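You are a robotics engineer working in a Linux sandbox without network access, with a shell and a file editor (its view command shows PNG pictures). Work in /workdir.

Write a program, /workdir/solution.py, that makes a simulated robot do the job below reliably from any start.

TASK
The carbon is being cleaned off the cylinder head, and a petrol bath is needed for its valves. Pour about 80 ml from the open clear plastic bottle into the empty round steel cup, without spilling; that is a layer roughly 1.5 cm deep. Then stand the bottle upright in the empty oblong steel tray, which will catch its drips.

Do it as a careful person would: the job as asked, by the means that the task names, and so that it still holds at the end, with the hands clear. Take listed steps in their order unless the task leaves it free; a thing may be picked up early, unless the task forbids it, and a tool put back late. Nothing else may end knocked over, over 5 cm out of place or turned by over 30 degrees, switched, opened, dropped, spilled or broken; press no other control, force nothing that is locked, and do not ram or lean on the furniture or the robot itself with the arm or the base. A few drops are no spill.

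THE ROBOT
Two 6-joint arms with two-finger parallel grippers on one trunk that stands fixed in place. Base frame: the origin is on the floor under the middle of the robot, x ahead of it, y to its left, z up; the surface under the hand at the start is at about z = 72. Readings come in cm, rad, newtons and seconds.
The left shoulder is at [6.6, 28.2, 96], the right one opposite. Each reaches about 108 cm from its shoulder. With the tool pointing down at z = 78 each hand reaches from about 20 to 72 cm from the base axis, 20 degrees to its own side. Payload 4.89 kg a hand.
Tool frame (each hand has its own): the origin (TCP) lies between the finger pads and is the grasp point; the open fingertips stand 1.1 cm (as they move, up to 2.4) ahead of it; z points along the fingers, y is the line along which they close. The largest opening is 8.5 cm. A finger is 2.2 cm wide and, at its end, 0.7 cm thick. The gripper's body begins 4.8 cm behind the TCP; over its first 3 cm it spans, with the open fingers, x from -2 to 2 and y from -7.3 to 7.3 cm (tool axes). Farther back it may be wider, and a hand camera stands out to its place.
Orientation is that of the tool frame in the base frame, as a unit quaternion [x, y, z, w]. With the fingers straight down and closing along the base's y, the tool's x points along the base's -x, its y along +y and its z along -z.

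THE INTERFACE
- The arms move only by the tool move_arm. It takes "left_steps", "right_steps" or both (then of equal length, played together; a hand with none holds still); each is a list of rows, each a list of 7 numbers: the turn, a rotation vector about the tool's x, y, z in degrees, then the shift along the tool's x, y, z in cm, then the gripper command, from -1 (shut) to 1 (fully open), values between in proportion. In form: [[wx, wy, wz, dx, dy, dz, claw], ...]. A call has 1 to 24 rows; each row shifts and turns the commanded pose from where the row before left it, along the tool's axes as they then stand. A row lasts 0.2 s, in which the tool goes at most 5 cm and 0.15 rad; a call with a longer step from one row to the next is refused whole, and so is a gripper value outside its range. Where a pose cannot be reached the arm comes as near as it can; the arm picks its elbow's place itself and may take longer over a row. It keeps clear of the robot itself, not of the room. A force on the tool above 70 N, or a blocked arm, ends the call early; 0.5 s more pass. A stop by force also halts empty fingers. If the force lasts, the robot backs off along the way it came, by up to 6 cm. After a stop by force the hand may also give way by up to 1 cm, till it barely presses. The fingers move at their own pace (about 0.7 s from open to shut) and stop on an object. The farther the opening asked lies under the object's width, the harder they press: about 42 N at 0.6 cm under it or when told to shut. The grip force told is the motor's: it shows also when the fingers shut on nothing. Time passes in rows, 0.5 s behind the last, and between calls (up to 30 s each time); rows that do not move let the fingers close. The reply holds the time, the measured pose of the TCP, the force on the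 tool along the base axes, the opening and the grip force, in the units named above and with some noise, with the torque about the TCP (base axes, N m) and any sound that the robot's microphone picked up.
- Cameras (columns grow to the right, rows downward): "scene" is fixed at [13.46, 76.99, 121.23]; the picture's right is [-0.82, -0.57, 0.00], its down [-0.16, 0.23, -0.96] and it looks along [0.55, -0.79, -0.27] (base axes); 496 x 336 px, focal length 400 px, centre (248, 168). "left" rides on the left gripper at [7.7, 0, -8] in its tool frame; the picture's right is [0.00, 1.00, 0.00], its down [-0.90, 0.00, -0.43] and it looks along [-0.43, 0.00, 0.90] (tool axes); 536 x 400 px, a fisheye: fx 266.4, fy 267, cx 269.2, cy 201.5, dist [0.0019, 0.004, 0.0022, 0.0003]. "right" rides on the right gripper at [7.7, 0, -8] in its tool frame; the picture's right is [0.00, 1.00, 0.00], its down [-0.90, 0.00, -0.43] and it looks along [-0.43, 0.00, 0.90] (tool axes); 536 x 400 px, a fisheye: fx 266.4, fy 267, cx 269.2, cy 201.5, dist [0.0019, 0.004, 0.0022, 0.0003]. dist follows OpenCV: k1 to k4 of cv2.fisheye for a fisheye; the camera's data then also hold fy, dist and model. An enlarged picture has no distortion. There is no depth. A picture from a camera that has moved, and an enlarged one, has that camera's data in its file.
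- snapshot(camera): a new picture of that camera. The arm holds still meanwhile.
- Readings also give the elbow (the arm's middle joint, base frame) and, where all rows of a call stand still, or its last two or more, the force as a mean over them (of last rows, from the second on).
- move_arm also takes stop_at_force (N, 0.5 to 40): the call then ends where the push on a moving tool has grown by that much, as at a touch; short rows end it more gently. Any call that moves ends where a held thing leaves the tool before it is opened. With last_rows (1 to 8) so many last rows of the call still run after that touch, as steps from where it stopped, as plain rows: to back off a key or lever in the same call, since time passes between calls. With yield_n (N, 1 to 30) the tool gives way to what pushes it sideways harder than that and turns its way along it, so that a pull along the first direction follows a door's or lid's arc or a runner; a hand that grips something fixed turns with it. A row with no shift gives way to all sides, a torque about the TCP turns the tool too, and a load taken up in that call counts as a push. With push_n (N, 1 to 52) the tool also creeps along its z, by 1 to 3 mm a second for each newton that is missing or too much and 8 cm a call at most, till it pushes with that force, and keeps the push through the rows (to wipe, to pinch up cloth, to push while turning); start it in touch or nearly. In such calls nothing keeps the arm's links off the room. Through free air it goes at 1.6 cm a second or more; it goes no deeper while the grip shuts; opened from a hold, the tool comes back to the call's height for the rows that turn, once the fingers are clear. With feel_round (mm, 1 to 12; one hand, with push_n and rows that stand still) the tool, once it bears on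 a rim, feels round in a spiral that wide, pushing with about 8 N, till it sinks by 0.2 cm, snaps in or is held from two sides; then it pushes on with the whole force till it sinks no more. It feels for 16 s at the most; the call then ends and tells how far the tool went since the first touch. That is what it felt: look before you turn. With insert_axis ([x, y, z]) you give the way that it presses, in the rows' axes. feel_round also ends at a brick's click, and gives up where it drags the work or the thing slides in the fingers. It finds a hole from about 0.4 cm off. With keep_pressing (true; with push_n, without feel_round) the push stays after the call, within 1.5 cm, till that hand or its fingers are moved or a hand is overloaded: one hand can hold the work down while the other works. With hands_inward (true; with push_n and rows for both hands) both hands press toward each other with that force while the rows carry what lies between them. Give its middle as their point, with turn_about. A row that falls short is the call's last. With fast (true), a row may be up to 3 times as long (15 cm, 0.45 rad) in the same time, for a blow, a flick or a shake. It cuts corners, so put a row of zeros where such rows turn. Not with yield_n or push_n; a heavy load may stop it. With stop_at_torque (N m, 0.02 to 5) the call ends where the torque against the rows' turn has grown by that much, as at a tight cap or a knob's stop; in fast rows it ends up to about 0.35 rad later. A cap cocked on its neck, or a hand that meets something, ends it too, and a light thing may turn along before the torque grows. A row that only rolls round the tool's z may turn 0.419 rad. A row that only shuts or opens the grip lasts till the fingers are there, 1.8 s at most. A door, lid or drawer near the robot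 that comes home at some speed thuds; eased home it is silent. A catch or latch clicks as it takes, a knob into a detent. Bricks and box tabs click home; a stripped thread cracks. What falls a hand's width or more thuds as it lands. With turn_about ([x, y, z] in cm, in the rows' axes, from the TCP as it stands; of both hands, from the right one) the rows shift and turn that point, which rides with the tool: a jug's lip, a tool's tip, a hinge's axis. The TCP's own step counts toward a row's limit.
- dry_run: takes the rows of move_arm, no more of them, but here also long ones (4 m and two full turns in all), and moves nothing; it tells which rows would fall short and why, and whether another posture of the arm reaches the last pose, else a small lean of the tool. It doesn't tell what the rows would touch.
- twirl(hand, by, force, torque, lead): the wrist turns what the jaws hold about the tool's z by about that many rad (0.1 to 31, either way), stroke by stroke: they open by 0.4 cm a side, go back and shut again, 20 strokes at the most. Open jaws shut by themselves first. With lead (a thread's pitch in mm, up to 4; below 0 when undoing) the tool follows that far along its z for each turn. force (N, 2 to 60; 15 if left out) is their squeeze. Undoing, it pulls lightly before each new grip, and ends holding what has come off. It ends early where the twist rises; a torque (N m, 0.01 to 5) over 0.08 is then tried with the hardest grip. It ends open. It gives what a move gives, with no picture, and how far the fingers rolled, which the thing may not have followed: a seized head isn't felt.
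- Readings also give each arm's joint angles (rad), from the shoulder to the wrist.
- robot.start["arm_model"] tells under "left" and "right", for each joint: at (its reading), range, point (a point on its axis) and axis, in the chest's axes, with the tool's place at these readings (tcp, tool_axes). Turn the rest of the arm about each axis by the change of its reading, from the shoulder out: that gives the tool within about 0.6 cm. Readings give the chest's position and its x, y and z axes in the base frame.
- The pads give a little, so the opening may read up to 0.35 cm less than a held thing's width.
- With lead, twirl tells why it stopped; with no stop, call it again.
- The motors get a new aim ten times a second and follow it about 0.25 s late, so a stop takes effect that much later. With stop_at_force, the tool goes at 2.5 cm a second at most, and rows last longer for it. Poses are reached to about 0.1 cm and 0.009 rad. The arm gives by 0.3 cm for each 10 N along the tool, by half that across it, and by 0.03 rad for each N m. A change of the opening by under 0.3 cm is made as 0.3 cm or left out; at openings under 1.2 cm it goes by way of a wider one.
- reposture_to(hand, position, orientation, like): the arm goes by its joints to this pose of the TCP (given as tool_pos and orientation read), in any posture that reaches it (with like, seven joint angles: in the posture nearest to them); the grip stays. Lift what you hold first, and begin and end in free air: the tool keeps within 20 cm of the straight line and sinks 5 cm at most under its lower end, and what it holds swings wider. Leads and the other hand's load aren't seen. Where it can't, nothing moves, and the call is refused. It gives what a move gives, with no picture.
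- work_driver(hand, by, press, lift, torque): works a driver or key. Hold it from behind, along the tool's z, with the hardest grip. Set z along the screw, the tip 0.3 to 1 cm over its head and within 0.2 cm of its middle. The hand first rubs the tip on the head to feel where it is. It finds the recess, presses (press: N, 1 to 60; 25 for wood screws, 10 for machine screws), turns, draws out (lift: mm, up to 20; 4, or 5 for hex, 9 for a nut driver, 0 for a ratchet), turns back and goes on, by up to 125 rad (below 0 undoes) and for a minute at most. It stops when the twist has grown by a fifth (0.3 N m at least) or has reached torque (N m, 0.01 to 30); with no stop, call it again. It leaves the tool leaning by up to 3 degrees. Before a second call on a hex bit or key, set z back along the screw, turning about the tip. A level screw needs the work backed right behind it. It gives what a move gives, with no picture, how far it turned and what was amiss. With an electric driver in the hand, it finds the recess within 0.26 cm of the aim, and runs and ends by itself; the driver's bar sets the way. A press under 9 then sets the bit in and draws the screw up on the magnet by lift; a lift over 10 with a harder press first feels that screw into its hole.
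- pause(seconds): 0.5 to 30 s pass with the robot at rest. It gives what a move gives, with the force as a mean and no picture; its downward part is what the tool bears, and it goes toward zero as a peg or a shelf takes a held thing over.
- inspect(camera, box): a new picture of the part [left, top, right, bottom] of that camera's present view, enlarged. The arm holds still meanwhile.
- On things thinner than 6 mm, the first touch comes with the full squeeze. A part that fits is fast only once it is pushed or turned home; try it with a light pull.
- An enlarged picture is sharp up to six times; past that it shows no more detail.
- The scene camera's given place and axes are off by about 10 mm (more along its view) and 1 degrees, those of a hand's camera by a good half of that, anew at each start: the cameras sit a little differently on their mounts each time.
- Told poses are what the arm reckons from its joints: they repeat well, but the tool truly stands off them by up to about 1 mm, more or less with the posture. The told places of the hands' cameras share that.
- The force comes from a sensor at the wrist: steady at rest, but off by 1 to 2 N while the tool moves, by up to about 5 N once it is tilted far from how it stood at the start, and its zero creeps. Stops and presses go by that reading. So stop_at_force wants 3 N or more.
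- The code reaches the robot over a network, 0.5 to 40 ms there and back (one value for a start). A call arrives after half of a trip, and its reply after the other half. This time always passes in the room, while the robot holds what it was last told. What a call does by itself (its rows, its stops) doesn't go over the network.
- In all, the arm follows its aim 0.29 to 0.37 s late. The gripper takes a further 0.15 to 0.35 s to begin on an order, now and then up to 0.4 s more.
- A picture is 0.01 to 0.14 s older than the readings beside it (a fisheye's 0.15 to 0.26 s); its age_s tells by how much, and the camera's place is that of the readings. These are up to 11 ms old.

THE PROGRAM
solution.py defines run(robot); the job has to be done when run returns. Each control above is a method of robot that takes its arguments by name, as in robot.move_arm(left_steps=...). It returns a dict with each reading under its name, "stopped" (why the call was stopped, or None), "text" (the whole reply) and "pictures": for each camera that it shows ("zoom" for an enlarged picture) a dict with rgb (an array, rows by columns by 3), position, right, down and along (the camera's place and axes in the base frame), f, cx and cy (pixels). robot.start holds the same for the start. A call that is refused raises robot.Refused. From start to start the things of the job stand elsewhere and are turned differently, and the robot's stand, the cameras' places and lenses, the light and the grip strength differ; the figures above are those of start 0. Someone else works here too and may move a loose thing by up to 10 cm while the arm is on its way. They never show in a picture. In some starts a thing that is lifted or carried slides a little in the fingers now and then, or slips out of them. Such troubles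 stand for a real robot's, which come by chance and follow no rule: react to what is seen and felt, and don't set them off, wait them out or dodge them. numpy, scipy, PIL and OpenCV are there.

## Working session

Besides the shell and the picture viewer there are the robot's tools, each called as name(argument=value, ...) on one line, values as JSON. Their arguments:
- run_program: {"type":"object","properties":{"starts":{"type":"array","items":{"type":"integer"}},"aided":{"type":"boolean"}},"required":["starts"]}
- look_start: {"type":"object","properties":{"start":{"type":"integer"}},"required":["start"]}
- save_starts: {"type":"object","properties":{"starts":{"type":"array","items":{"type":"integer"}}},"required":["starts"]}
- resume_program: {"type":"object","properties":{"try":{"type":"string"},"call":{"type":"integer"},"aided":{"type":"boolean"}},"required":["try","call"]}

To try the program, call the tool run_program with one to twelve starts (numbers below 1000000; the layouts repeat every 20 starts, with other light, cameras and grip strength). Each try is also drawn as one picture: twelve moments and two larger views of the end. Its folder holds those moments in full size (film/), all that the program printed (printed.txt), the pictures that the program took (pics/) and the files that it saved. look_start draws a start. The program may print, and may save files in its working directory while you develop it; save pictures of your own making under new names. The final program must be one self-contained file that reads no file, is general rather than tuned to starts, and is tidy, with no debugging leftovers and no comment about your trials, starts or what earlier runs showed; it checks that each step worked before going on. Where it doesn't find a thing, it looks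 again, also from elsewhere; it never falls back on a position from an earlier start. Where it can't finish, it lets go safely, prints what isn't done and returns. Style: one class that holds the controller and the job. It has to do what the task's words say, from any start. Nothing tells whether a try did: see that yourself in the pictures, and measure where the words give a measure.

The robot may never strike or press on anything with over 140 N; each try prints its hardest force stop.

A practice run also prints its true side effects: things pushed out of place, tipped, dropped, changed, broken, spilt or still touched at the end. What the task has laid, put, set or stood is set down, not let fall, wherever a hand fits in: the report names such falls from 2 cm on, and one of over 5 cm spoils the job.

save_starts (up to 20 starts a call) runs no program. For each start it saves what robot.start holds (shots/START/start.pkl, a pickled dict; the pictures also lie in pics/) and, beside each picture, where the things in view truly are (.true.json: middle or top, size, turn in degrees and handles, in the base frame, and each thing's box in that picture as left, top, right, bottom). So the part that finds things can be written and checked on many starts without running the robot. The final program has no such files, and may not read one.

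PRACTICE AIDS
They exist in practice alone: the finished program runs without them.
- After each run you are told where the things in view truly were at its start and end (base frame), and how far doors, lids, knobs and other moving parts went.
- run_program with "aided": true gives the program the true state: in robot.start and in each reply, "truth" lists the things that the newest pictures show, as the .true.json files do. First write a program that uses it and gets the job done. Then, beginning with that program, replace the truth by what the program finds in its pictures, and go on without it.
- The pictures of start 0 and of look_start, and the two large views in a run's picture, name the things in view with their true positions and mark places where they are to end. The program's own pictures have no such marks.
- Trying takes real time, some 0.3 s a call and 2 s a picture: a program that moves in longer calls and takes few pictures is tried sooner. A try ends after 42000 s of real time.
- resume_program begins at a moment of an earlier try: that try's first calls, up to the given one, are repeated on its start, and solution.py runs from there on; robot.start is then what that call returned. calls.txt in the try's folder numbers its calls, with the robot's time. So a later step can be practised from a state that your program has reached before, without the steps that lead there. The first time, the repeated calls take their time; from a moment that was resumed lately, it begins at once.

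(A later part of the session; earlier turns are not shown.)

```bash
cd /workdir; cat dev/p1_head.py dev/p2_see.py dev/p3_plan.py dev/p4_job.py > solution.py; python -m py_compile solution.py; wc solution.py; cat dev/p1_head.py dev/p2_see.py
```

```text
  895  5260 47318 solution.py
"""Pour a petrol bath from the clear bottle into the steel cup, then stand the bottle in the tray.

The left hand carries the bottle. The right hand's camera looks into the cup and gauges the depth.
Lengths are in cm and angles in degrees, in the base frame unless said otherwise.
"""
from itertools import product

import cv2
import numpy as np
from scipy.ndimage import gaussian_filter1d
from scipy.optimize import least_squares
from scipy.spatial.transform import Rotation

UP = np.array([0.0, 0.0, 1.0])
LEVEL = np.eye(3)[:2]
BENCH = 72.0
WORK_AREA = ((18.0, -55.0), (82.0, 55.0))

# The things of the job.
CUP_HEIGHT, CUP_OUTER, CUP_RIM, CUP_INNER = 7.5, 4.6, 4.45, 4.35
CUP_DEPTH, CUP_TAPER = 7.2, 0.025
TRAY_HEIGHT, TRAY_FLOOR, TRAY_HALF, TRAY_CORNER, TRAY_WALL = 4.2, 0.3, (15.1, 9.6), 3.5, 2.1
BOTTLE_HEIGHT, BOTTLE_WIDTH, RING_HEIGHT, RING_RADIUS, MOUTH_RADIUS = 20.0, 6.25, 18.3, 1.42, 1.25
BOTTLE_PROFILE = ([0.0, 14.2, 18.3, 20.0], [3.1, 3.1, 1.35, 1.25])
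BLUE, GREEN = (-0.38, -0.72, 0.95), (-0.5, 1.0, -0.5)
BATH_DEPTH, BATH_ML = 1.45, 80.0

# The hand and its grip on the bottle.
CAMERA_PLACE = np.array([7.7, 0.0, -8.0])
WRIST_LENGTH = 24.2
GRIP_HEIGHT, GRIP_PITCH, SWING_HEIGHT = 13.0, 20.0, 7.0
FULL_OPENING, SQUEEZE = 8.5, 0.65
WRIST_UP = np.array([0.0, 0.3, 1.6, 0.0, -1.57, 0.0])
MOVING_JOINTS = [0, 1, 3, 4, 5, 6]
CARRY_PLACE = np.array([55.0, 32.0, 116.5])
READY_HEIGHT, READY_TILT, FIRST_TILT, LAST_TILT = 10.0, 55.0, 80.0, 112.0
ATTEMPTS = 10


class PetrolBath:
    """The controller and the job. A step that cannot be done raises RuntimeError."""

    def __init__(self, robot):
        self.robot = robot
        self.state = robot.start
        self.aim = {hand: self.pose(hand) for hand in ("left", "right")}
        self.opening = {"left": FULL_OPENING, "right": FULL_OPENING}
        self.arms = {hand: self.read_arm(hand) for hand in ("left", "right")}
        self.camera_shift = None    # the left camera's true seat less its told one, in the tool's frame
        self.cup = None             # the middle of its rim
        self.tray = None            # the middle of its rim, and its heading
        self.ring = None            # where the ring on the bottle's neck was last left or seen
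        self.held = None            # the bottle's ring and axis, in the tool's frame
        self.grip_width = None      # as it was when the fingers last closed
        self.hinge = None           # the point of that axis that stays put when the bottle shifts in the fingers
        self.rim = None             # the cup's rim as the right camera sees it
        self.floor = None           # the cup's floor, below that rim
        self.depth = 0.0            # of the petrol in the cup
        self.pours_with_grip = 0    # after two that fail, the bottle is stood in the tray and taken anew
        self.near_bottle = False
        self.in_tray = False

    # ---------------------------------------------------------------- geometry

    @staticmethod
    def unit(vector):
        return np.asarray(vector, float) / np.linalg.norm(vector, axis=-1, keepdims=True)

    @staticmethod
    def level(heading):
        """Horizontal unit vectors for one or more headings."""
        angle = np.radians(heading)
        return np.stack([np.cos(angle), np.sin(angle), np.zeros_like(angle)], -1)

    @staticmethod
    def heading_of(vector):
        return float(np.degrees(np.arctan2(vector[1], vector[0])))

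    @staticmethod
    def turn(axis, angle):
        return Rotation.from_rotvec(np.asarray(axis, float) * np.radians(angle)).as_matrix()

    def tool_axes(self, heading, pitch, roll=0.0):
        """Fingers along the heading, pitched down; with no roll the camera is on top."""
        ahead = self.level(heading)
        upright = np.column_stack([UP, np.cross(ahead, UP), ahead])
        return self.turn(np.cross(UP, ahead), pitch) @ upright @ self.turn(UP, roll)

    def bearing(self, point):
        """The heading from the left shoulder to a point."""
        return self.heading_of(point - self.arms["left"]["point"][0])

    def across(self, axis):
        """Two unit vectors square to an axis and to each other."""
        first = self.unit(np.cross(axis, [0.0, 1.0, 0.0]))
        return np.array([first, np.cross(axis, first)])

    # -------------------------------------------------------------- kinematics

    def read_arm(self, hand):
        model = self.state["arm_model"][hand]
        chest = np.array(self.state["chest position"])
        arm = {key: np.array(model[key], float)[MOVING_JOINTS] for key in ("at", "range", "point", "axis")}
        arm["point"] += chest
        arm["tcp"] = np.array(model["tcp"]) + chest
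        arm["tool"] = Rotation.from_matrix(np.array(model["tool_axes"]).T).as_matrix()
        return arm

    def forward(self, hand, joints):
        """Tool pose, and a point and the axis of each joint, at these joint angles."""
        arm = self.arms[hand]
        turns = Rotation.from_rotvec(arm["axis"] * (joints - arm["at"])[:, None]).as_matrix()
        axes, shift, points, directions = np.eye(3), np.zeros(3), [], []
        for point, axis, turn in zip(arm["point"], arm["axis"], turns):
            points.append(axes @ point + shift)
            directions.append(axes @ axis)
            shift = shift + axes @ (point - turn @ point)
            axes = axes @ turn
        return axes @ arm["tcp"] + shift, axes @ arm["tool"], np.array(points), np.array(directions)

    def inverse(self, hand, pose, joints):
        """Joint angles near the given ones that reach the pose, or None."""
        for _ in range(30):
            place, axes, points, directions = self.forward(hand, joints)
            error = np.r_[pose[0] - place, 30 * Rotation.from_matrix(pose[1] @ axes.T).as_rotvec()]
            if np.linalg.norm(error) < 0.05:
                return joints
            jacobian = np.vstack([np.cross(directions, place - points).T, 30 * directions.T])
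            step = np.linalg.solve(jacobian.T @ jacobian + 0.5 * np.eye(6), jacobian.T @ error)
            joints = joints + step * min(1.0, 0.4 / np.abs(step).max())
        return None

    def links(self, hand, joints):
        """Points along the middle of the upper arm, and of the forearm, wrist and hand."""
        place, axes, points, _ = self.forward(hand, joints)
        upper = np.linspace(points[1], points[2] + points[1] - points[0], 7)
        lower = np.vstack([np.linspace(points[2], points[3], 7), points[4],
                           np.linspace(place - (WRIST_LENGTH + 2) * axes[:, 2], place, 6),
                           place + axes @ CAMERA_PLACE])
        return upper, lower

    @staticmethod
    def gap(first, second):
        return np.linalg.norm(first[:, None] - second[None], axis=2).min()

    def room(self, hand, joints):
        """How far a posture is from joint stops, singular wrists and the robot's own body, in rad."""
        arm = self.arms[hand]
        upper, lower = self.links(hand, joints)
        wrist = lower[6:]
        pedestal = np.linspace(arm["point"][0] - 16 * UP, arm["point"][0], 4)
        mast = np.linspace([0, 0, 80], [0, 0, 170], 15)
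        beam = np.hypot(np.maximum(wrist[:, 0] - 19, 0), np.maximum(wrist[:, 2] - 80, 0)).min()
        body = min(self.gap(wrist, upper) - 11, self.gap(wrist, pedestal) - 13, self.gap(lower, mast) - 9, beam - 6)
        stops = min((joints - arm["range"][:, 0]).min(), (arm["range"][:, 1] - joints).min())
        return min(stops, abs(joints[4]) - 0.3, 2.8 - abs(joints[4]), joints[2] - 0.2, body / 20)

    # ------------------------------------------------------------------ motion

    def pose(self, hand):
        return (np.array(self.state[hand + "_tool_pos"], float),
                Rotation.from_quat(self.state[hand + "_orientation"]).as_matrix())

    def joints(self, hand):
        return np.array(self.state[hand + "_joint angles"], float)[MOVING_JOINTS]

    def rows_through(self, hand, poses, cm, degrees):
        """Rows that lead from the commanded pose through the poses in straight legs."""
        place, axes = self.aim[hand]
        rows = []
        for next_place, next_axes in poses:
            shift = np.asarray(next_place, float) - place
            turn = Rotation.from_matrix(axes.T @ next_axes).as_rotvec(degrees=True)
            count = int(np.ceil(max(np.linalg.norm(shift) / cm, np.linalg.norm(turn) / degrees, 0.1)))
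            shares = np.array([0.3, 0.7] + [1.0] * (count - 2) + [0.7, 0.3] if count > 3 else [1.0] * count)
            for share in shares / shares.sum():
                rows.append([*(turn * share), *(axes.T @ shift * share), 2 * self.opening[hand] / FULL_OPENING - 1])
                axes = axes @ self.turn(turn, share)
            place = place + shift
        return [[float(value) for value in row] for row in rows]

    def move(self, hand, *poses, cm=4.0, degrees=7.0, touch=None):
        """Move through the poses. Tells whether the hand got there without being stopped."""
        rows = self.rows_through(hand, poses, cm, degrees)
        options = {} if touch is None else {"stop_at_force": touch}
        for first in range(0, len(rows), 24):
            self.state = self.robot.move_arm(**{hand + "_steps": rows[first:first + 24]}, **options)
            if self.state["stopped"] or "out of reach" in self.state["text"]:
                self.aim[hand] = self.pose(hand)
                return False
        self.aim[hand] = (np.asarray(poses[-1][0], float), poses[-1][1])
        return True

    def travel(self, hand, *poses, **pace):
        """A move through free air, which has to arrive."""
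        if not self.move(hand, *poses, **pace):
            raise RuntimeError(f"the {hand} hand did not get there ({self.state['stopped'] or 'out of reach'})")

    def shifted(self, hand, shift):
        return self.aim[hand][0] + shift, self.aim[hand][1]

    def set_opening(self, *openings):
        """Bring the left fingers to each of these openings in turn."""
        for opening in openings:
            self.opening["left"] = opening
            if not self.move("left", self.aim["left"]):
                self.move("left", self.aim["left"])

    def wait(self, seconds):
        self.state = self.robot.pause(seconds=seconds)

    def raise_wrist(self, pose):
        """Bring the left arm into the posture that carries its wrist above the hand."""
        self.state = self.robot.reposture_to(
            hand="left", position=[float(value) for value in pose[0]],
            orientation=[float(value) for value in Rotation.from_matrix(pose[1]).as_quat()],
            like=[float(value) for value in np.insert(WRIST_UP, 2, 0.0)])
        self.aim["left"] = self.pose("left")
        if self.state["stopped"] or self.joints("left")[4] > 0:
            raise RuntimeError("the left wrist did not turn over")

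    # ---------------------------------------------------------------- pictures

    def look(self, hand, box=None):
        """A picture of a hand's camera, enlarged if a box is given, with its place corrected."""
        if box is None:
            picture = dict(self.robot.snapshot(camera=hand)["pictures"][hand])
        else:
            picture = dict(self.robot.inspect(camera=hand, box=box)["pictures"]["zoom"])
        if hand == "left" and self.camera_shift is not None:
            picture["position"] = picture["position"] + self.pose(hand)[1] @ self.camera_shift
        return picture

    def look_closely(self, hand, point, radius):
        """An enlarged picture of what lies within the radius of the point."""
        first = self.robot.start["pictures"][hand]
        start_place = np.array(self.robot.start[hand + "_tool_pos"])
        start_axes = Rotation.from_quat(self.robot.start[hand + "_orientation"]).as_matrix()
        place, axes = self.pose(hand)
        as_at_start = start_place + start_axes @ axes.T @ (point - place)
        half = int(np.clip(first["f"] * radius / np.linalg.norm(as_at_start - first["position"]), 45, 180))
        size = np.array(first["rgb"].shape[1::-1])
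        column, row = np.clip(self.project(first, as_at_start), half, size - half).astype(int).tolist()
        return self.look(hand, [column - half, row - half, column + half, row + half])

    @staticmethod
    def project(picture, points):
        offset = points - picture["position"]
        x, y, z = offset @ picture["right"], offset @ picture["down"], offset @ picture["along"]
        if picture.get("model") == "fisheye":
            off_axis = np.hypot(x, y) + 1e-9
            angle = np.arctan2(off_axis, z)
            scale = angle * np.polyval([*picture["dist"][::-1], 1.0], angle ** 2) / off_axis
        else:
            scale = 1 / np.maximum(z, 1e-3)
        return np.stack([picture["cx"] + picture["f"] * x * scale,
                         picture["cy"] + picture.get("fy", picture["f"]) * y * scale], -1)

    def sample(self, picture, image, points):
        """The image's values where a grid of points shows in the picture."""
        pixels = self.project(picture, points).astype(np.float32)
        return cv2.remap(image, pixels[..., 0], pixels[..., 1], cv2.INTER_LINEAR, borderMode=cv2.BORDER_REPLICATE)

    @staticmethod
    def brightness(picture):
        return np.log(picture["rgb"].astype(np.float32).mean(2) + 10)


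    @staticmethod
    def tint(picture, weights):
        """A colour cue that does not depend on the exposure: weights on the logarithms of red, green and blue."""
        return np.log(picture["rgb"].astype(np.float32) + 15) @ np.array(weights, np.float32)

    def edge_field(self, picture, image, region, height, step):
        """The directions of the picture's edges, as doubled angles, laid on a level plane.

        A region is its lowest and its highest corner. Returns the plane's points and the field.
        """
        x, y = np.meshgrid(*(np.arange(low, high, step) for low, high in zip(*region)))
        points = np.stack([x, y, np.full_like(x, height)], -1)
        flat = cv2.GaussianBlur(self.sample(picture, image, points), (0, 0), 0.8)
        slope = cv2.Sobel(flat, cv2.CV_32F, 1, 0) / 8 + 1j * cv2.Sobel(flat, cv2.CV_32F, 0, 1) / 8
        return points, slope ** 2 / (np.abs(slope) ** 2 + 0.02 ** 2) * self.in_view(picture, points)

    def in_view(self, picture, points):
        pixels = self.project(picture, points)
        return ((pixels > 1) & (pixels < np.array(picture["rgb"].shape[1::-1]) - 2)).all(-1)

    @staticmethod
    def match_outline(field, step, outside, thickness):
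        """How well the edges follow an outline, for each place of its middle.

        The function `outside` gives the signed distance from the outline.
        """
        extent = next(n for n in range(1, 200) if outside(np.array([[n, 0], [0, n], [n, n]]) * step).min() > 4 * thickness)
        distance = outside(np.stack(np.meshgrid(*[np.arange(-extent, extent + 1) * step] * 2), -1))
        weight = np.exp(-0.5 * (distance / thickness) ** 2)
        kernel = weight / weight.sum() * np.exp(2j * np.arctan2(*np.gradient(distance)))
        return sum(cv2.filter2D(part(field), -1, part(kernel), borderType=cv2.BORDER_CONSTANT)
                   for part in (np.real, np.imag))

    @staticmethod
    def peak(points, score):
        return float(score.max()), points[np.unravel_index(score.argmax(), score.shape)]

    def match_circle(self, picture, image, region, height, radius, step):
        points, field = self.edge_field(picture, image, region, height, step)
        return points, self.match_outline(field, step, lambda xy: np.linalg.norm(xy, axis=-1) - radius, 0.2)

    def best_cup(self, picture, region):
        """Score and middle of the rim of the best match for the cup's rim and foot."""
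        image = self.brightness(picture)
        points, rim = self.match_circle(picture, image, region, BENCH + CUP_HEIGHT, CUP_RIM, 0.2)
        _, foot = self.match_circle(picture, image, region, BENCH, CUP_INNER, 0.2)
        return self.peak(points, 0.65 * rim + 0.35 * foot)

    def best_tray(self, picture, region):
        """Score, middle of the rim and heading of the best match for the tray's rim and floor."""
        image, matches = self.brightness(picture), []
        points, rim = self.edge_field(picture, image, region, BENCH + TRAY_HEIGHT, 0.3)
        _, floor = self.edge_field(picture, image, region, BENCH + TRAY_FLOOR, 0.3)
        for heading in np.arange(-90.0, 90.0, 3.0):
            score = (0.6 * self.match_outline(rim, 0.3, lambda xy: self.outside_tray(xy, heading), 0.4)
                     + 0.4 * self.match_outline(floor, 0.3, lambda xy: self.outside_tray(xy, heading) + TRAY_WALL, 0.4))
            matches.append((*self.peak(points, score), heading))
        return max(matches, key=lambda match: match[0])

    def outside_tray(self, offsets, heading):
        """How far points lie outside the tray's rim, given their offsets from its middle."""
        local = offsets[..., :2] @ self.level(np.array([heading, heading + 90]))[:, :2].T
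        beyond = np.abs(local) - TRAY_HALF + TRAY_CORNER
        return np.linalg.norm(np.maximum(beyond, 0), axis=-1) + np.minimum(beyond.max(-1), 0) - TRAY_CORNER

    def bottle_score(self, picture, rings):
        """How much a standing bottle shows under each of these rings: a blue arc over a greener body."""
        toward = self.unit((picture["position"] - rings) * [1, 1, 0])
        frames = np.stack([toward, np.cross(UP, toward), np.broadcast_to(UP, toward.shape)], 1)

        def contrast(image, inside, *outsides):
            values = [self.sample(picture, image, rings[:, None] + points @ frames) for points in (inside, *outsides)]
            return values[0] - np.max(values[1:], axis=0)

        arc = RING_RADIUS * self.level(np.linspace(-75, 75, 7))
        aside = 0.45 * (arc / RING_RADIUS - UP)
        ring = contrast(self.tint(picture, BLUE), arc, arc + aside, arc - aside)
        heights = np.repeat([15.5, 14.0, 12.0, 10.0, 8.0], 2)[:, None]
        sides = np.tile([[0, 1, 0], [0, -1, 0]], (5, 1))
        outline = (heights - RING_HEIGHT) * UP + np.interp(heights, *BOTTLE_PROFILE) * sides
        body = contrast(cv2.GaussianBlur(self.tint(picture, GREEN), (0, 0), 1.2),
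                        outline - 0.6 * sides, outline + 0.7 * sides)
        return (np.tanh(ring / 0.06).mean(1) + np.tanh(body / 0.025).mean(1)) / 2

    def ring_candidates(self, picture):
        """Places at any distance where the ring of a standing bottle may be."""
        ahead = self.level(self.heading_of(picture["along"]) + np.arange(-55, 55, 0.25))
        dips = np.radians(np.arange(5, 82, 0.2))[:, None, None]
        rays = np.cos(dips) * ahead - np.sin(dips) * UP
        blue = cv2.GaussianBlur(self.sample(picture, self.tint(picture, BLUE), picture["position"] + rays), (7, 3), 0)
        ridge = blue - np.maximum(np.roll(blue, 5, 0), np.roll(blue, -5, 0))
        ridge *= ridge >= np.maximum(np.roll(ridge, 1, 0), np.roll(ridge, -1, 0))
        ridge *= self.in_view(picture, picture["position"] + rays)
        rows, columns = np.unravel_index(np.argsort(-ridge, axis=None)[:1300], ridge.shape)
        distances = np.geomspace(11.0, 70.0, 24)[:, None, None]
        rings = (picture["position"] + distances * rays[rows, columns] + RING_RADIUS * ahead[columns]).reshape(-1, 3)
        scores, found = self.bottle_score(picture, rings) * (rings[:, 2] > BENCH + RING_HEIGHT - 4), []
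        while len(found) < 6 and scores.max() > 0.45:
            best = rings[scores.argmax()]
            found.append(best)
            ray = best - picture["position"]
            aside, along = np.cross(rings - best, self.unit(ray)), (rings - best) @ ray / (ray @ ray)
            scores[(np.linalg.norm(aside, axis=1) < 2.5) & (np.abs(along) < 0.3)] = -1
        return found

    def fit_oval(self, picture, image, middle, radii, spans, profile):
        """Fit an oval of known radius vectors to the places where a filter across it answers most strongly.

        Returns its middle and the share of its length that lies on such places.
        """
        angles = np.arange(0, 360, 5.0)
        around, tangents = self.level(angles)[:, :2] @ radii, self.level(angles + 90)[:, :2] @ radii
        for span in spans:
            offsets = np.arange(-span - 0.4, span + 0.41, 0.02)
            rays = middle + around - picture["position"]
            outward = self.unit(np.cross(rays, tangents))
            points = picture["position"] + rays[:, None] + outward[:, None] * offsets[:, None]
            answer = profile(self.sample(picture, image, points))[:, 20:-20]
            planes = self.unit(np.cross(rays + outward * offsets[20 + answer.argmax(1), None], tangents))
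            fit = least_squares(lambda trial: ((trial + around - picture["position"]) * planes).sum(1),
                                middle, loss="cauchy", f_scale=span / 6)
            middle = fit.x
        return middle, float(np.mean(np.abs(fit.fun) < 0.08))

    def fit_rim(self, picture, guess, spans=(1.5, 0.8, 0.4, 0.4)):
        """The cup's rim, by its inner edge: it is brighter than the wall below it."""
        return self.fit_oval(picture, self.brightness(picture), guess, CUP_INNER * LEVEL, spans,
                             lambda values: gaussian_filter1d(values, 2.0, order=1))

    def fit_ring(self, picture, guess, shape=LEVEL):
        """The ring on the bottle's neck, as a band that is bluer than both its sides."""
        def band(values):
            values = gaussian_filter1d(values, 3.0)
            return values - np.maximum(np.roll(values, 13, 1), np.roll(values, -13, 1))

        return self.fit_oval(picture, self.tint(picture, BLUE), guess, RING_RADIUS * shape, (0.8, 0.5, 0.3, 0.3), band)

    # ------------------------------------------------------------------- gauge

    def unroll_wall(self, picture, rim):
        """The cup's far wall laid flat, and the depth below the rim of each of its rows."""
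        depths = np.arange(3.0, 8.2, 0.02)
        around = self.level(self.heading_of(rim - picture["position"]) + np.linspace(-40, 40, 96))
        points = rim + (CUP_INNER - CUP_TAPER * depths)[:, None, None] * around - depths[:, None, None] * UP
        return self.sample(picture, picture["rgb"].astype(np.float32), points), depths

    def floor_depth(self, picture, rim):
        """How far below the rim the wall of the empty cup meets its brighter floor."""
        wall, depths = self.unroll_wall(picture, rim)
        bands = np.log(wall.mean(2) + 10).reshape(len(depths), 8, -1).mean(2)
        rise = np.clip(gaussian_filter1d(bands, 3, axis=0, order=1), 0, None)
        rise = (rise / (rise.max(0) + 0.005)).mean(1) * (np.abs(depths - CUP_DEPTH) < 0.6)
        return float(depths[gaussian_filter1d(rise, 2).argmax()])

    def bath_depth(self, picture, rim, floor):
        """Depth of the green petrol on the cup's far wall."""
        wall, depths = self.unroll_wall(picture, rim)
        wall = cv2.GaussianBlur(wall[depths < floor], (0, 0), 1.5)
        green = (wall[..., 1] - (wall[..., 0] + wall[..., 2]) / 2) / (wall.mean(2) + 5)
        green = np.median(green.reshape(len(wall), 8, -1), axis=2)
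        green -= np.median(green[:70], axis=0)
        wet = np.clip(green / 0.03 - 1, -1, 1)
        from_floor = np.vstack([np.zeros(8), np.cumsum(wet[::-1], axis=0)])
        return float(np.sort(from_floor.argmax(0))[1:-1].mean() * (depths[1] - depths[0]))
```

```bash
cd /workdir; cat dev/p3_plan.py
```

```text
    # ---------------------------------------------------------------- planning

    def grasp_pose(self, ring):
        return ring - (RING_HEIGHT - GRIP_HEIGHT) * UP, self.tool_axes(self.bearing(ring), GRIP_PITCH)

    def bottle_points(self):
        """Points on the held bottle's skin, in the tool's frame."""
        ring, axis = self.held
        heights = np.r_[np.arange(0, 14), np.arange(14, BOTTLE_HEIGHT + 0.1, 0.5)]
        radii = np.interp(heights, *BOTTLE_PROFILE) + 0.1
        around = self.level(np.arange(0, 360, 22.5))[:, :2] @ self.across(axis)
        middles = ring + (heights - RING_HEIGHT)[:, None] * axis
        return (middles[:, None] + radii[:, None, None] * around).reshape(-1, 3)

    def hand_points(self):
        """Points on the hull of the fingers, knuckles, body and camera, in the tool's frame."""
        fingers = [(x, y, z) for x in (-1.2, 1.2) for y in (-4.6, 4.6) for z in (2.2, 0, -2)]
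        knuckles = [(x, side * y, z) for x in (-2, 2) for side in (-1, 1)
                    for y, z in ((5.5, -2.5), (6.8, -4), (6.8, -6), (6.5, -8), (3, -5))]
        body = [5.2 * out + z * UP for out in self.level(np.arange(0, 360, 30)) for z in range(-8, -31, -4)]
        camera = [(x, y, z) for x in (6.2, 10.2) for y in (-2, 2) for z in (-7.3, -11.3)]
        return np.vstack([fingers, knuckles, body, camera])

    def pitch_in_hand(self):
        """The pitch of the hand at which the bottle in it is upright."""
        axis = self.held[1]
        return float(np.degrees(np.arctan2(-axis[2], axis[0])))

    def pouring_pose(self, way, tilt, extra_height=0.0):
        """The pose that holds the lip as low over the cup as hand and bottle allow.

        A way is the heading toward which the bottle tips, and the hand's heading counted from that.
        """
        ring, bottle_axis = self.held
        ahead = self.level(way[0])
        axes = self.turn(np.cross(UP, ahead), tilt) @ self.tool_axes(way[0] + way[1], self.pitch_in_hand())
        axis = axes @ bottle_axis
        lip = axes @ ring + (BOTTLE_HEIGHT - RING_HEIGHT) * axis + MOUTH_RADIUS * self.unit(axis * axis[2] - UP)
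        place = self.cup - 1.6 * ahead - lip
        points = place + np.vstack([self.bottle_points(), self.hand_points()]) @ axes.T
        outside = np.linalg.norm((points - self.cup)[:, :2], axis=1) - CUP_OUTER - 1.0
        floor = np.maximum(self.cup[2] + 1.2 - 3 * np.maximum(outside, 0), BENCH + 3.0)
        over_tray = self.outside_tray(points - self.tray[0], self.tray[1]) < 2.5
        floor[over_tray] = np.maximum(floor[over_tray], BENCH + TRAY_HEIGHT + 1.2)
        return place + UP * ((floor - points[:, 2]).max() + extra_height), axes

    def pouring_ways(self):
        """The ways of pouring that reach no farther out than the cup; first those that leave the arm most room."""
        ways = []
        for heading, hand_heading in product(np.arange(-135.0, -20.0, 10.0), (30.0, 40.0, 50.0, 60.0)):
            foot = self.cup - (BOTTLE_HEIGHT + 1) * self.level(heading)
            if foot[0] > max(self.cup[0] + 2.0, 57.0) or not -95 < heading - self.bearing(self.cup) < -15:
                continue
            joints, room = WRIST_UP, 0.45 + hand_heading / 1000
            for tilt in (READY_TILT, 85.0, LAST_TILT):
                joints = self.inverse("left", self.pouring_pose((heading, hand_heading), tilt), joints)
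                room = -1.0 if joints is None or joints[4] > 0 else min(room, self.room("left", joints))
                if room <= 0.0:
                    break
            else:
                ways.append((room, (heading, hand_heading)))
        return [way for _, way in sorted(ways, reverse=True)]

    def choose_watch(self, way):
        """A pose of the right hand that sees the cup's far wall down to its floor, clear of the left arm, or None."""
        joints, left_arm = WRIST_UP, []
        for tilt, extra_height in ((READY_TILT, READY_HEIGHT), (READY_TILT, 0.0), (85.0, 0.0), (LAST_TILT, 0.0)):
            joints = self.inverse("left", self.pouring_pose(way, tilt, extra_height), joints)
            if joints is None:
                return None
            left_arm += self.links("left", joints)
        left_arm = np.vstack(left_arm)
        best, best_room = None, 0.0
        for heading in np.arange(60.0, 151.0, 10.0):
            target = self.cup + CUP_INNER * self.level(heading) - CUP_DEPTH * UP
            camera = target - 34.0 * self.level(heading) + 42.5 * UP
            axes = self.tool_axes(heading, 72.0, 180.0)
            pose = camera - axes @ CAMERA_PLACE, axes
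            joints = self.inverse("right", pose, self.arms["right"]["at"])
            if joints is None or pose[0][0] > max(self.cup[0] + 6.0, 62.0):
                continue
            room = min(self.room("right", joints),
                       (self.gap(np.vstack(self.links("right", joints)), left_arm) - 12.5) / 15,
                       (self.gap(np.linspace(camera, target, 50), left_arm) - 3.0) / 10)
            if room > best_room:
                best, best_room = pose, room
        return best

    def plan_pour(self):
        """A way of pouring, and the pose from which the right hand watches it."""
        for way in self.pouring_ways():
            watch = self.choose_watch(way)
            if watch is not None:
                return way, watch
        raise RuntimeError("the cup stands where the arms cannot pour into it")
```

```bash
cd /workdir; cat dev/p4_job.py
```

```text
    # ----------------------------------------------------------------- finding

    def survey(self):
        """Pictures of the bench: from where the hands are, then from other places."""
        yield self.look("right")
        yield self.look("left")
        for x, y, heading in ((42.0, -12.0, 0.0), (48.0, -8.0, 80.0), (55.0, -25.0, 30.0), (40.0, -35.0, 0.0)):
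            self.move("right", ([x, y, 122.0], self.tool_axes(heading, 90.0, 180.0)))
            yield self.look("right")

    def find_cup(self):
        for picture in self.survey():
            score, place = self.best_cup(picture, WORK_AREA)
            if score > 0.55:
                return place
        raise RuntimeError("the cup is not to be seen")

    def find_tray(self):
        for picture in self.survey():
            score, middle, heading = self.best_tray(picture, WORK_AREA)
            if score > 0.45:
                return middle, heading
        raise RuntimeError("the tray is not to be seen")

    def sight_ring(self, picture, *guesses):
        """The ring of the standing bottle, or None if the picture does not show it."""
        best, best_score = None, 1.3
        for guess in (*guesses, *self.ring_candidates(picture)):
            ring, share = self.fit_ring(picture, guess)
            score = share + self.bottle_score(picture, ring[None])[0]
            if share > 0.65 and score > best_score:
                best, best_score = ring, score
        return best

    def shows_from_above(self, ring):
        """Whether the ring shows at the same place from a little higher up, as a chance likeness does not."""
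        self.move("left", self.shifted("left", 4.0 * UP))
        picture = self.look_closely("left", ring - 4 * UP, 9.0)
        again = self.sight_ring(picture, ring)
        return again is not None and np.linalg.norm(np.cross(again - ring, self.unit(ring - picture["position"]))) < 1.0

    def find_bottle(self):
        """The ring of the standing bottle, looked for from where the left hand is, then from other places."""
        views = ((62.0, 25.0, 120.0, -10.0, 20.0), (66.0, 15.0, 124.0, 0.0, 25.0),
                 (45.0, 12.0, 112.0, -60.0, 25.0), (48.0, 30.0, 118.0, 0.0, 45.0))
        for view in (None, *views):
            if view is not None:
                self.move("left", (np.array(view[:3]), self.tool_axes(*view[3:])))
            picture = self.look("left")
            expected = [self.ring] if self.ring is not None and self.in_view(picture, self.ring) else []
            for guess in expected + self.ring_candidates(picture):
                ring = self.sight_ring(self.look_closely("left", guess - 4 * UP, 9.0), guess)
                if ring is not None and self.shows_from_above(ring):
                    return ring
        raise RuntimeError("no standing bottle is to be seen")

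    def calibrate_on(self, ring):
        """Sight the ring with the hand turned several ways, which gives its place and the camera's true seat."""
        equations, sightings = [], []
        for yaw, pitch, roll in ((26.0, 18.0, 10.0), (-14.0, 22.0, 50.0), (-20.0, 20.0, -50.0), (0.0, 20.0, 0.0)):
            axes = self.tool_axes(self.bearing(ring) + yaw, pitch, roll)
            self.travel("left", (ring - 13.0 * axes[:, 2], axes), degrees=8.0)
            picture = self.look_closely("left", ring - 3 * UP, 9.0)
            seen = self.sight_ring(picture, ring)
            if seen is None:
                continue
            if np.linalg.norm(seen - ring) > 4.5:
                raise RuntimeError("the bottle is no longer where it stood")
            ray = self.unit(seen - picture["position"])
            weights = np.eye(3) - 0.8 * np.outer(ray, ray)      # a ring's direction shows better than its distance
            equations.append(weights @ np.hstack([np.eye(3), -self.pose("left")[1]]))
            sightings.append(weights @ seen)
        if len(sightings) < 3:
            raise RuntimeError("the bottle does not show from close by")
        equations, sightings = np.vstack(equations), np.concatenate(sightings)
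        solution = np.linalg.lstsq(equations, sightings, rcond=None)[0]
        if np.abs(equations @ solution - sightings).max() > 0.3 or np.linalg.norm(solution[3:]) > 4.0:
            raise RuntimeError("the sightings of the bottle do not agree")
        self.camera_shift = solution[3:]
        return solution[:3]

    # ---------------------------------------------------------------- the grip

    def gripping(self):
        return self.opening["left"] < FULL_OPENING

    def holding(self):
        return self.gripping() and self.state["left_grip_width"] > max(self.opening["left"] + 0.15, 1.5)

    def close_on_bottle(self):
        """Close by steps till the thin wall has given a little, for a hard grip would crush it."""
        self.set_opening(BOTTLE_WIDTH)
        for opening in (5.85, 5.5, 5.15, 4.8, 4.4, 0.0):
            self.set_opening(opening)
            self.wait(0.5)
            self.grip_width = self.state["left_grip_width"]
            if self.grip_width < BOTTLE_WIDTH - SQUEEZE:
                break

    def follow_taper(self):
        """Close further where the bottle has slid so far that the fingers are on its shoulder."""
        if self.state["left_grip_width"] < self.grip_width - 0.2:
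            self.set_opening(max(self.opening["left"] - 0.5, 0.0))
            self.grip_width = self.state["left_grip_width"]

    def grip_is_sound(self):
        """Whether the fingers are still on the bottle's body, with the bottle near the way it was taken."""
        ring, axis = self.held
        return self.grip_width > 4.8 and ring @ axis > 3.3 and 5.0 < self.pitch_in_hand() < 36.0

    def check_hold(self):
        """Look at the ring of the held bottle and follow it. Tells whether the bottle sits as it did."""
        if not self.holding():
            raise RuntimeError("the bottle is not in the hand")
        self.follow_taper()
        picture, (place, axes), (ring, axis) = self.look("left"), self.pose("left"), self.held
        squeezed = np.array([0.0, min(self.state["left_grip_width"] / BOTTLE_WIDTH, 1.0), 0.0])
        best, best_share = ring, 0.62
        for slide, swing in product((0.0, 1.0, -1.0, 2.0, 3.0), (0.0, 5.0, -5.0, 10.0)):
            turn = self.turn([0.0, 1.0, 0.0], swing)
            guess = self.hinge + turn @ (ring - slide * axis - self.hinge)
            shape = np.array([np.cross([0.0, 1.0, 0.0], turn @ axis), squeezed]) @ axes.T
            seen, share = self.fit_ring(picture, place + axes @ guess, shape)
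            seen = axes.T @ (seen - place)
            if share > 0.55 and np.linalg.norm((seen - ring)[::2]) < 0.65:
                return True
            if share > best_share and abs(seen[1]) < 0.7:
                best, best_share = seen * [1, 0, 1], share
            if best_share > 0.8:
                break
        if best is not ring:
            self.held = best, self.unit(best - self.hinge)
        return best is ring

    def pick_bottle(self, ring):
        if self.camera_shift is None:
            ring = self.calibrate_on(ring)
        place, axes = self.grasp_pose(ring)
        self.travel("left", (place - 9.0 * axes[:, 2], axes))
        seen = self.sight_ring(self.look("left"), ring)
        if seen is None or np.linalg.norm(seen - ring) > 2.5:
            raise RuntimeError("the bottle is no longer where it stood")
        ring = seen if np.linalg.norm(seen - ring) > 0.5 else ring
        place, axes = self.grasp_pose(ring)
        self.travel("left", (place - 8.0 * axes[:, 2], axes), (place, axes), cm=0.5, touch=6.0)
        seen, share = self.fit_ring(self.look("left"), ring)
        if share < 0.6 or np.linalg.norm(seen - ring) > 0.9:
            raise RuntimeError("the bottle is not between the fingers")
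        ring, axis = axes.T @ (seen - place) * [1, 0, 1], axes.T @ UP
        self.held, self.hinge = (ring, axis), ring - (RING_HEIGHT - SWING_HEIGHT) * axis
        self.pours_with_grip = 0
        self.close_on_bottle()
        self.check_hold()
        heading = self.heading_of(axes[:, 2])
        lifted = place + 12.5 * UP - 1.5 * self.level(heading), self.tool_axes(heading, GRIP_PITCH - 12.0)
        self.travel("left", (place + 2.5 * UP, axes), lifted, cm=1.5)
        self.check_hold()

    def let_go(self):
        """Open the left hand and draw it back from whatever stands between its fingers."""
        self.set_opening(FULL_OPENING)
        ahead = self.aim["left"][1][:, 2]
        clear = self.shifted("left", -11.0 * ahead)
        self.move("left", clear, (clear[0] + 7.0 * UP, self.tool_axes(self.heading_of(ahead), GRIP_PITCH)), cm=1.5)

    def carry_home(self):
        """Bring the bottle upright to a free place high over the bench."""
        place, axes = self.aim["left"]
        upright = self.tool_axes(-15.0, self.pitch_in_hand())
        self.travel("left", (place + max(CARRY_PLACE[2] - 8.0 - place[2], 0.0) * UP, axes), (CARRY_PLACE, upright),
                    cm=3.0, degrees=5.0)
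        self.check_hold()

    # ---------------------------------------------------------------- the pour

    def line_up(self):
        """Bring the bottle over the cup and the right hand's camera to its watch. Returns the way of pouring."""
        self.cup = self.find_cup()
        for _ in range(4):
            planned, (way, watch) = self.cup, self.plan_pour()
            self.travel("right", watch)
            self.travel("left", self.pouring_pose(way, READY_TILT, READY_HEIGHT), cm=2.5, degrees=5.0)
            steady = self.check_hold()
            score, place = self.best_cup(self.look("left"), (planned[:2] - 17, planned[:2] + 17))
            if score < 0.5:
                raise RuntimeError("the cup is no longer where it stood")
            self.cup = place
            if steady and np.linalg.norm(place - planned) < 1.5:
                return way
        raise RuntimeError("the bottle did not come to rest over the cup")

    def set_gauge(self):
        """Find the cup's rim, and its floor while that is still dry, in the right hand's enlarged picture."""
        picture = self.look_closely("right", self.cup - 2 * UP, 8.0)
        rim, share = self.fit_rim(picture, self.best_cup(picture, (self.cup[:2] - 8, self.cup[:2] + 8))[1])
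        if share < 0.55 or np.linalg.norm(rim - self.cup) > 5.0:
            raise RuntimeError("the cup's rim does not show")
        self.rim = rim
        if self.floor is None:
            self.floor = self.floor_depth(picture, rim)

    def read_gauge(self):
        picture = self.look_closely("right", self.rim - 2 * UP, 7.0)
        rim, share = self.fit_rim(picture, self.rim, (0.4, 0.4))
        if share < 0.35 or np.linalg.norm(np.cross(rim - self.rim, picture["along"])) > 0.4:
            raise RuntimeError("the cup has moved")
        return self.bath_depth(picture, self.rim, self.floor)

    def settled_depth(self):
        """The depth once the ripples have died down."""
        readings = []
        for seconds in (3.0, 0.8, 0.7):
            self.wait(seconds)
            readings.append(self.read_gauge())
        return float(np.median(readings))

    def tip(self, way, tilt):
        """Tip the bottle little by little, from this tilt on, till the bath is nearly full. Returns the last tilt."""
        readings, trend = [self.depth] * 2, [(self.state["clock"], self.depth)]
        self.travel("left", self.pouring_pose(way, FIRST_TILT), self.pouring_pose(way, tilt), cm=1.0, degrees=2.5)
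        for _ in range(70):
            readings.append(self.read_gauge())
            depth = self.depth = float(np.median(readings[-3:]))
            trend.append((self.state["clock"], depth))
            then, earlier = trend[-4:][0]
            rate = max(depth - earlier, 0.0) / max(self.state["clock"] - then, 1.0)
            if depth + 1.5 * max(rate, 0.04) > BATH_DEPTH or not self.check_hold():
                break
            if max(readings[-2:]) < 0.1:
                step = 3.0 if tilt < 88.0 else 1.0
            else:
                step = 0.0 if rate > 0.07 else 0.35 if rate > 0.03 or depth > BATH_DEPTH - 0.4 else 0.7
            tilt = min(tilt + step, LAST_TILT)
            self.travel("left", self.pouring_pose(way, tilt), cm=1.0, degrees=3.1)
        return tilt

    def pour(self):
        way = self.line_up()
        self.set_gauge()
        self.travel("left", self.pouring_pose(way, READY_TILT + 10), self.pouring_pose(way, 72.0), cm=1.2, degrees=2.5)
        try:
            tilt = FIRST_TILT
            for _ in range(6):
                self.check_hold()
                if not self.grip_is_sound():
                    raise RuntimeError("the bottle has slid in the fingers")
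                held, tilt = self.held, self.tip(way, tilt)
                self.travel("left", self.pouring_pose(way, FIRST_TILT), cm=1.5, degrees=6.0)
                self.depth = self.settled_depth()
                if self.bath_is_full():
                    return
                if tilt >= LAST_TILT:
                    break
                tilt = max(tilt - (0.0 if held is self.held else 5.0), FIRST_TILT)
            raise RuntimeError("no more petrol comes from the bottle")
        finally:
            self.move("left", self.pouring_pose(way, FIRST_TILT), self.pouring_pose(way, READY_TILT + 10),
                      self.pouring_pose(way, READY_TILT, READY_HEIGHT), cm=2.0, degrees=5.0)

    def bath_is_full(self):
        return self.depth > BATH_DEPTH - 0.11

    # ---------------------------------------------------------------- the tray

    def stands_in_tray(self, foot):
        middle, heading = self.tray
        return self.outside_tray(foot - middle, heading) < -TRAY_WALL - 2.0 and abs(foot[2] - BENCH - TRAY_FLOOR) < 1.2

    def held_foot(self):
        place, axes = self.pose("left")
        return place + axes @ (self.held[0] - RING_HEIGHT * self.held[1])

    def standing_pose(self, height):
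        """The pose that holds the bottle upright at this height over the middle of the tray's floor."""
        middle = self.tray[0]
        axes = self.tool_axes(self.bearing(middle) + 10.0, self.pitch_in_hand())
        foot = middle + (TRAY_FLOOR - TRAY_HEIGHT + height) * UP
        return foot - axes @ (self.held[0] - RING_HEIGHT * self.held[1]), axes

    def stand_in_tray(self):
        self.move("right", ([42.0, self.tray[0][1] - 28.0, 120.0], self.tool_axes(0.0, 90.0, 180.0)))
        self.check_hold()
        self.tray = self.find_tray()
        self.travel("left", self.standing_pose(16.0), cm=3.0, degrees=5.0)
        self.check_hold()
        self.tray = self.find_tray()
        self.travel("left", self.standing_pose(12.0), self.standing_pose(6.0), cm=1.5, degrees=3.0)
        self.check_hold()
        self.travel("left", self.standing_pose(1.5), cm=0.5, touch=8.0)
        for _ in range(3):
            touched = not self.move("left", self.standing_pose(-1.2), cm=0.2, touch=3.5)
            if touched and self.held_foot()[2] < BENCH + TRAY_FLOOR + 0.7:
                break
        self.check_hold()
        self.tray = self.find_tray()
        if not self.stands_in_tray(self.held_foot()):
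            raise RuntimeError("the bottle did not come down on the tray's floor")
        self.ring = self.held_foot() + RING_HEIGHT * UP
        self.let_go()

    def stand_anywhere(self):
        """Lower the bottle where the tray was last seen, or else beside that, till it stands on something level."""
        self.carry_home()
        place, axes = self.standing_pose(12.0)
        for aside in (0.0, -7.0, 7.0, -20.0):
            self.move("left", self.shifted("left", max(place[2] - self.aim["left"][0][2], 0.0) * UP))
            self.move("left", (place + [0.0, aside, 0.0], axes), cm=3.0, degrees=5.0)
            self.move("left", self.shifted("left", -14.0 * UP), cm=0.3, touch=4.0)
            if self.held_foot()[2] < BENCH + 1.2:
                break

    # ----------------------------------------------------------------- the job

    def advance(self, may_pour):
        """Take the job on from where it stands. Tells whether nothing is left to try."""
        if self.tray is None:
            self.cup, self.tray = self.find_cup(), self.find_tray()
        if self.joints("left")[4] > 0:
            self.move("right", ([42.0, -25.0, 122.0], self.tool_axes(0.0, 90.0, 180.0)))
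            self.raise_wrist((np.array([62.0, 25.0, 120.0]), self.tool_axes(-10.0, GRIP_PITCH)))
        wants_petrol = may_pour and not self.bath_is_full()
        if not self.holding():
            if self.gripping() or self.near_bottle:
                self.let_go()
            self.near_bottle = False
            self.ring = self.find_bottle()
            self.in_tray = self.stands_in_tray(self.ring - RING_HEIGHT * UP)
            if self.in_tray and not wants_petrol:
                return True
            self.in_tray, self.near_bottle = False, True
            self.pick_bottle(self.ring)
            self.near_bottle = False
        self.carry_home()
        if wants_petrol and self.grip_is_sound() and self.pours_with_grip < 2:
            self.pours_with_grip += 1
            self.pour()
        self.stand_in_tray()
        return False

    def run(self):
        for attempt in range(ATTEMPTS):
            try:
                if self.advance(may_pour=attempt < ATTEMPTS - 3):
                    break
            except (RuntimeError, ValueError, self.robot.Refused) as trouble:
                print(f"Trouble: {trouble}.")
        self.finish()

    def finish(self):
        """Leave the hands empty and clear, and tell how the job stands."""
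        try:
            if self.holding():
                self.stand_anywhere()
            if self.gripping() or self.near_bottle:
                self.let_go()
            self.move("left", self.shifted("left", max(112.0 - self.aim["left"][0][2], 0.0) * UP))
        except (RuntimeError, ValueError, self.robot.Refused) as trouble:
            print(f"Trouble: {trouble}.")
        print(f"The cup holds about {self.depth / BATH_DEPTH * BATH_ML:.0f} ml, {self.depth:.2f} cm deep.")
        if not self.bath_is_full():
            print("Not done: the petrol bath is not poured in full.")
        print("The bottle stands in the tray." if self.in_tray else "Not done: the bottle does not stand in the tray.")


def run(robot):
    PetrolBath(robot).run()
```

```bash
cd /workdir; python - <<'E'
import re
s=open('solution.py').read()
L=s.split('\n')
for i,l in enumerate(L,1):
    if len(l)>120: print('long',i,len(l),l)
    if l.rstrip()!=l: print('trail',i)
for i in range(1,len(L)-1):
    if L[i]=='' and L[i+1]=='' : print('2blank',i+1,L[i+2][:60] if i+2<len(L) else '')
for name in set(re.findall(r'\b[A-Z][A-Z_]{2,}\b',s)):
    if len(re.findall(r'\b'+name+r'\b',s))<2: print('unused const',name)
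for name in re.findall(r'def (\w+)',s):
    if len(re.findall(r'\b'+name+r'\b',s))<2: print('unused def',name)
for name in set(re.findall(r'self\.(\w+)',s)):
    if len(re.findall(r'\b'+name+r'\b',s))<2: print('unused attr',name)
E
python -m pyflakes solution.py 2>&1 | head; tail -3 dev/p1_head.py; head -3 dev/p2_see.py; tail -3 dev/p2_see.py; ls runs
```

```text
long 295 123         extent = next(n for n in range(1, 200) if outside(np.array([[n, 0], [0, n], [n, n]]) * step).min() > 4 * thickness)
2blank 38 class PetrolBath:
2blank 267     @staticmethod
2blank 892 def run(robot):
unused const BORDER_CONSTANT
unused const INTER_LINEAR
unused const BORDER_REPLICATE
unused def __init__
python3.13: No module named pyflakes
    def brightness(picture):
        return np.log(picture["rgb"].astype(np.float32).mean(2) + 10)


    @staticmethod
    def tint(picture, weights):
        from_floor = np.vstack([np.zeros(8), np.cumsum(wet[::-1], axis=0)])
        return float(np.sort(from_floor.argmax(0))[1:-1].mean() * (depths[1] - depths[0]))

002_start0
003_start0
004_start0
004_start6
005_start0
005_start6
006_start14
006_start3
007_start20
007_start21
007_start22
007_start24
007_start25
007_start27
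008_start25
008_start27
008_start28
008_start29
008_start30
008_start31
008_start32
008_start33
008_start35
008_start36
008_start37
008_start38
009_start40
009_start41
009_start42
010_start40
010_start43
010_start44
010_start45
010_start46
010_start47
010_start48
010_start49
011_start46
011_start47
011_start50
011_start51
011_start52
011_start53
011_start54
011_start55
011_start56
011_start57
012_start55
013_start55
014_start54
014_start55
014_start58
014_start59
014_start60
014_start61
014_start62
014_start63
014_start64
014_start65
015_start46
015_start61
015_start62
015_start63
```

```bash
cd /workdir; python - <<'E'
p='dev/p1_head.py'; s=open(p).read()
s=s.replace('''.mean(2) + 10)


    @staticmethod
    def tint''','''.mean(2) + 10)

    @staticmethod
    def tint''')
open(p,'w').write(s)
p='dev/p2_see.py'; s=open(p).read()
old='''        extent = next(n for n in range(1, 200) if outside(np.array([[n, 0], [0, n], [n, n]]) * step).min() > 4 * thickness)
'''
new='''        extent = next(n for n in range(1, 200)
                      if outside(np.array([[n, 0], [0, n], [n, n]]) * step).min() > 4 * thickness)
'''
assert old in s
s=s.replace(old,new)
open(p,'w').write(s)
E
cat dev/p1_head.py dev/p2_see.py dev/p3_plan.py dev/p4_job.py > solution.py; python -m py_compile solution.py; sed -n 260,272p solution.py; grep -n '^$' solution.py | awk -F: '{if($1==p+1)print "double",$1; p=$1}'
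```

```text
        """The image's values where a grid of points shows in the picture."""
        pixels = self.project(picture, points).astype(np.float32)
        return cv2.remap(image, pixels[..., 0], pixels[..., 1], cv2.INTER_LINEAR, borderMode=cv2.BORDER_REPLICATE)

    @staticmethod
    def brightness(picture):
        return np.log(picture["rgb"].astype(np.float32).mean(2) + 10)


    @staticmethod
    def tint(picture, weights):
        """A colour cue that does not depend on the exposure: weights on the logarithms of red, green and blue."""
        return np.log(picture["rgb"].astype(np.float32) + 15) @ np.array(weights, np.float32)
double 39
double 268
double 894
```

```bash
cd /workdir; python - <<'E'
p='dev/p1_head.py'; s=open(p).read().rstrip('\n')+'\n'; open(p,'w').write(s)
E
cat dev/p1_head.py dev/p2_see.py dev/p3_plan.py dev/p4_job.py > solution.py; python -m py_compile solution.py; grep -n '^$' solution.py | awk -F: '{if($1==p+1)print "double",$1; p=$1}'; awk 'length>120' solution.py; cp solution.py dev/final_v1.py; tail -5 solution.py
```

```text
double 39
double 893
        print("The bottle stands in the tray." if self.in_tray else "Not done: the bottle does not stand in the tray.")


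def run(robot):
    PetrolBath(robot).run()
```

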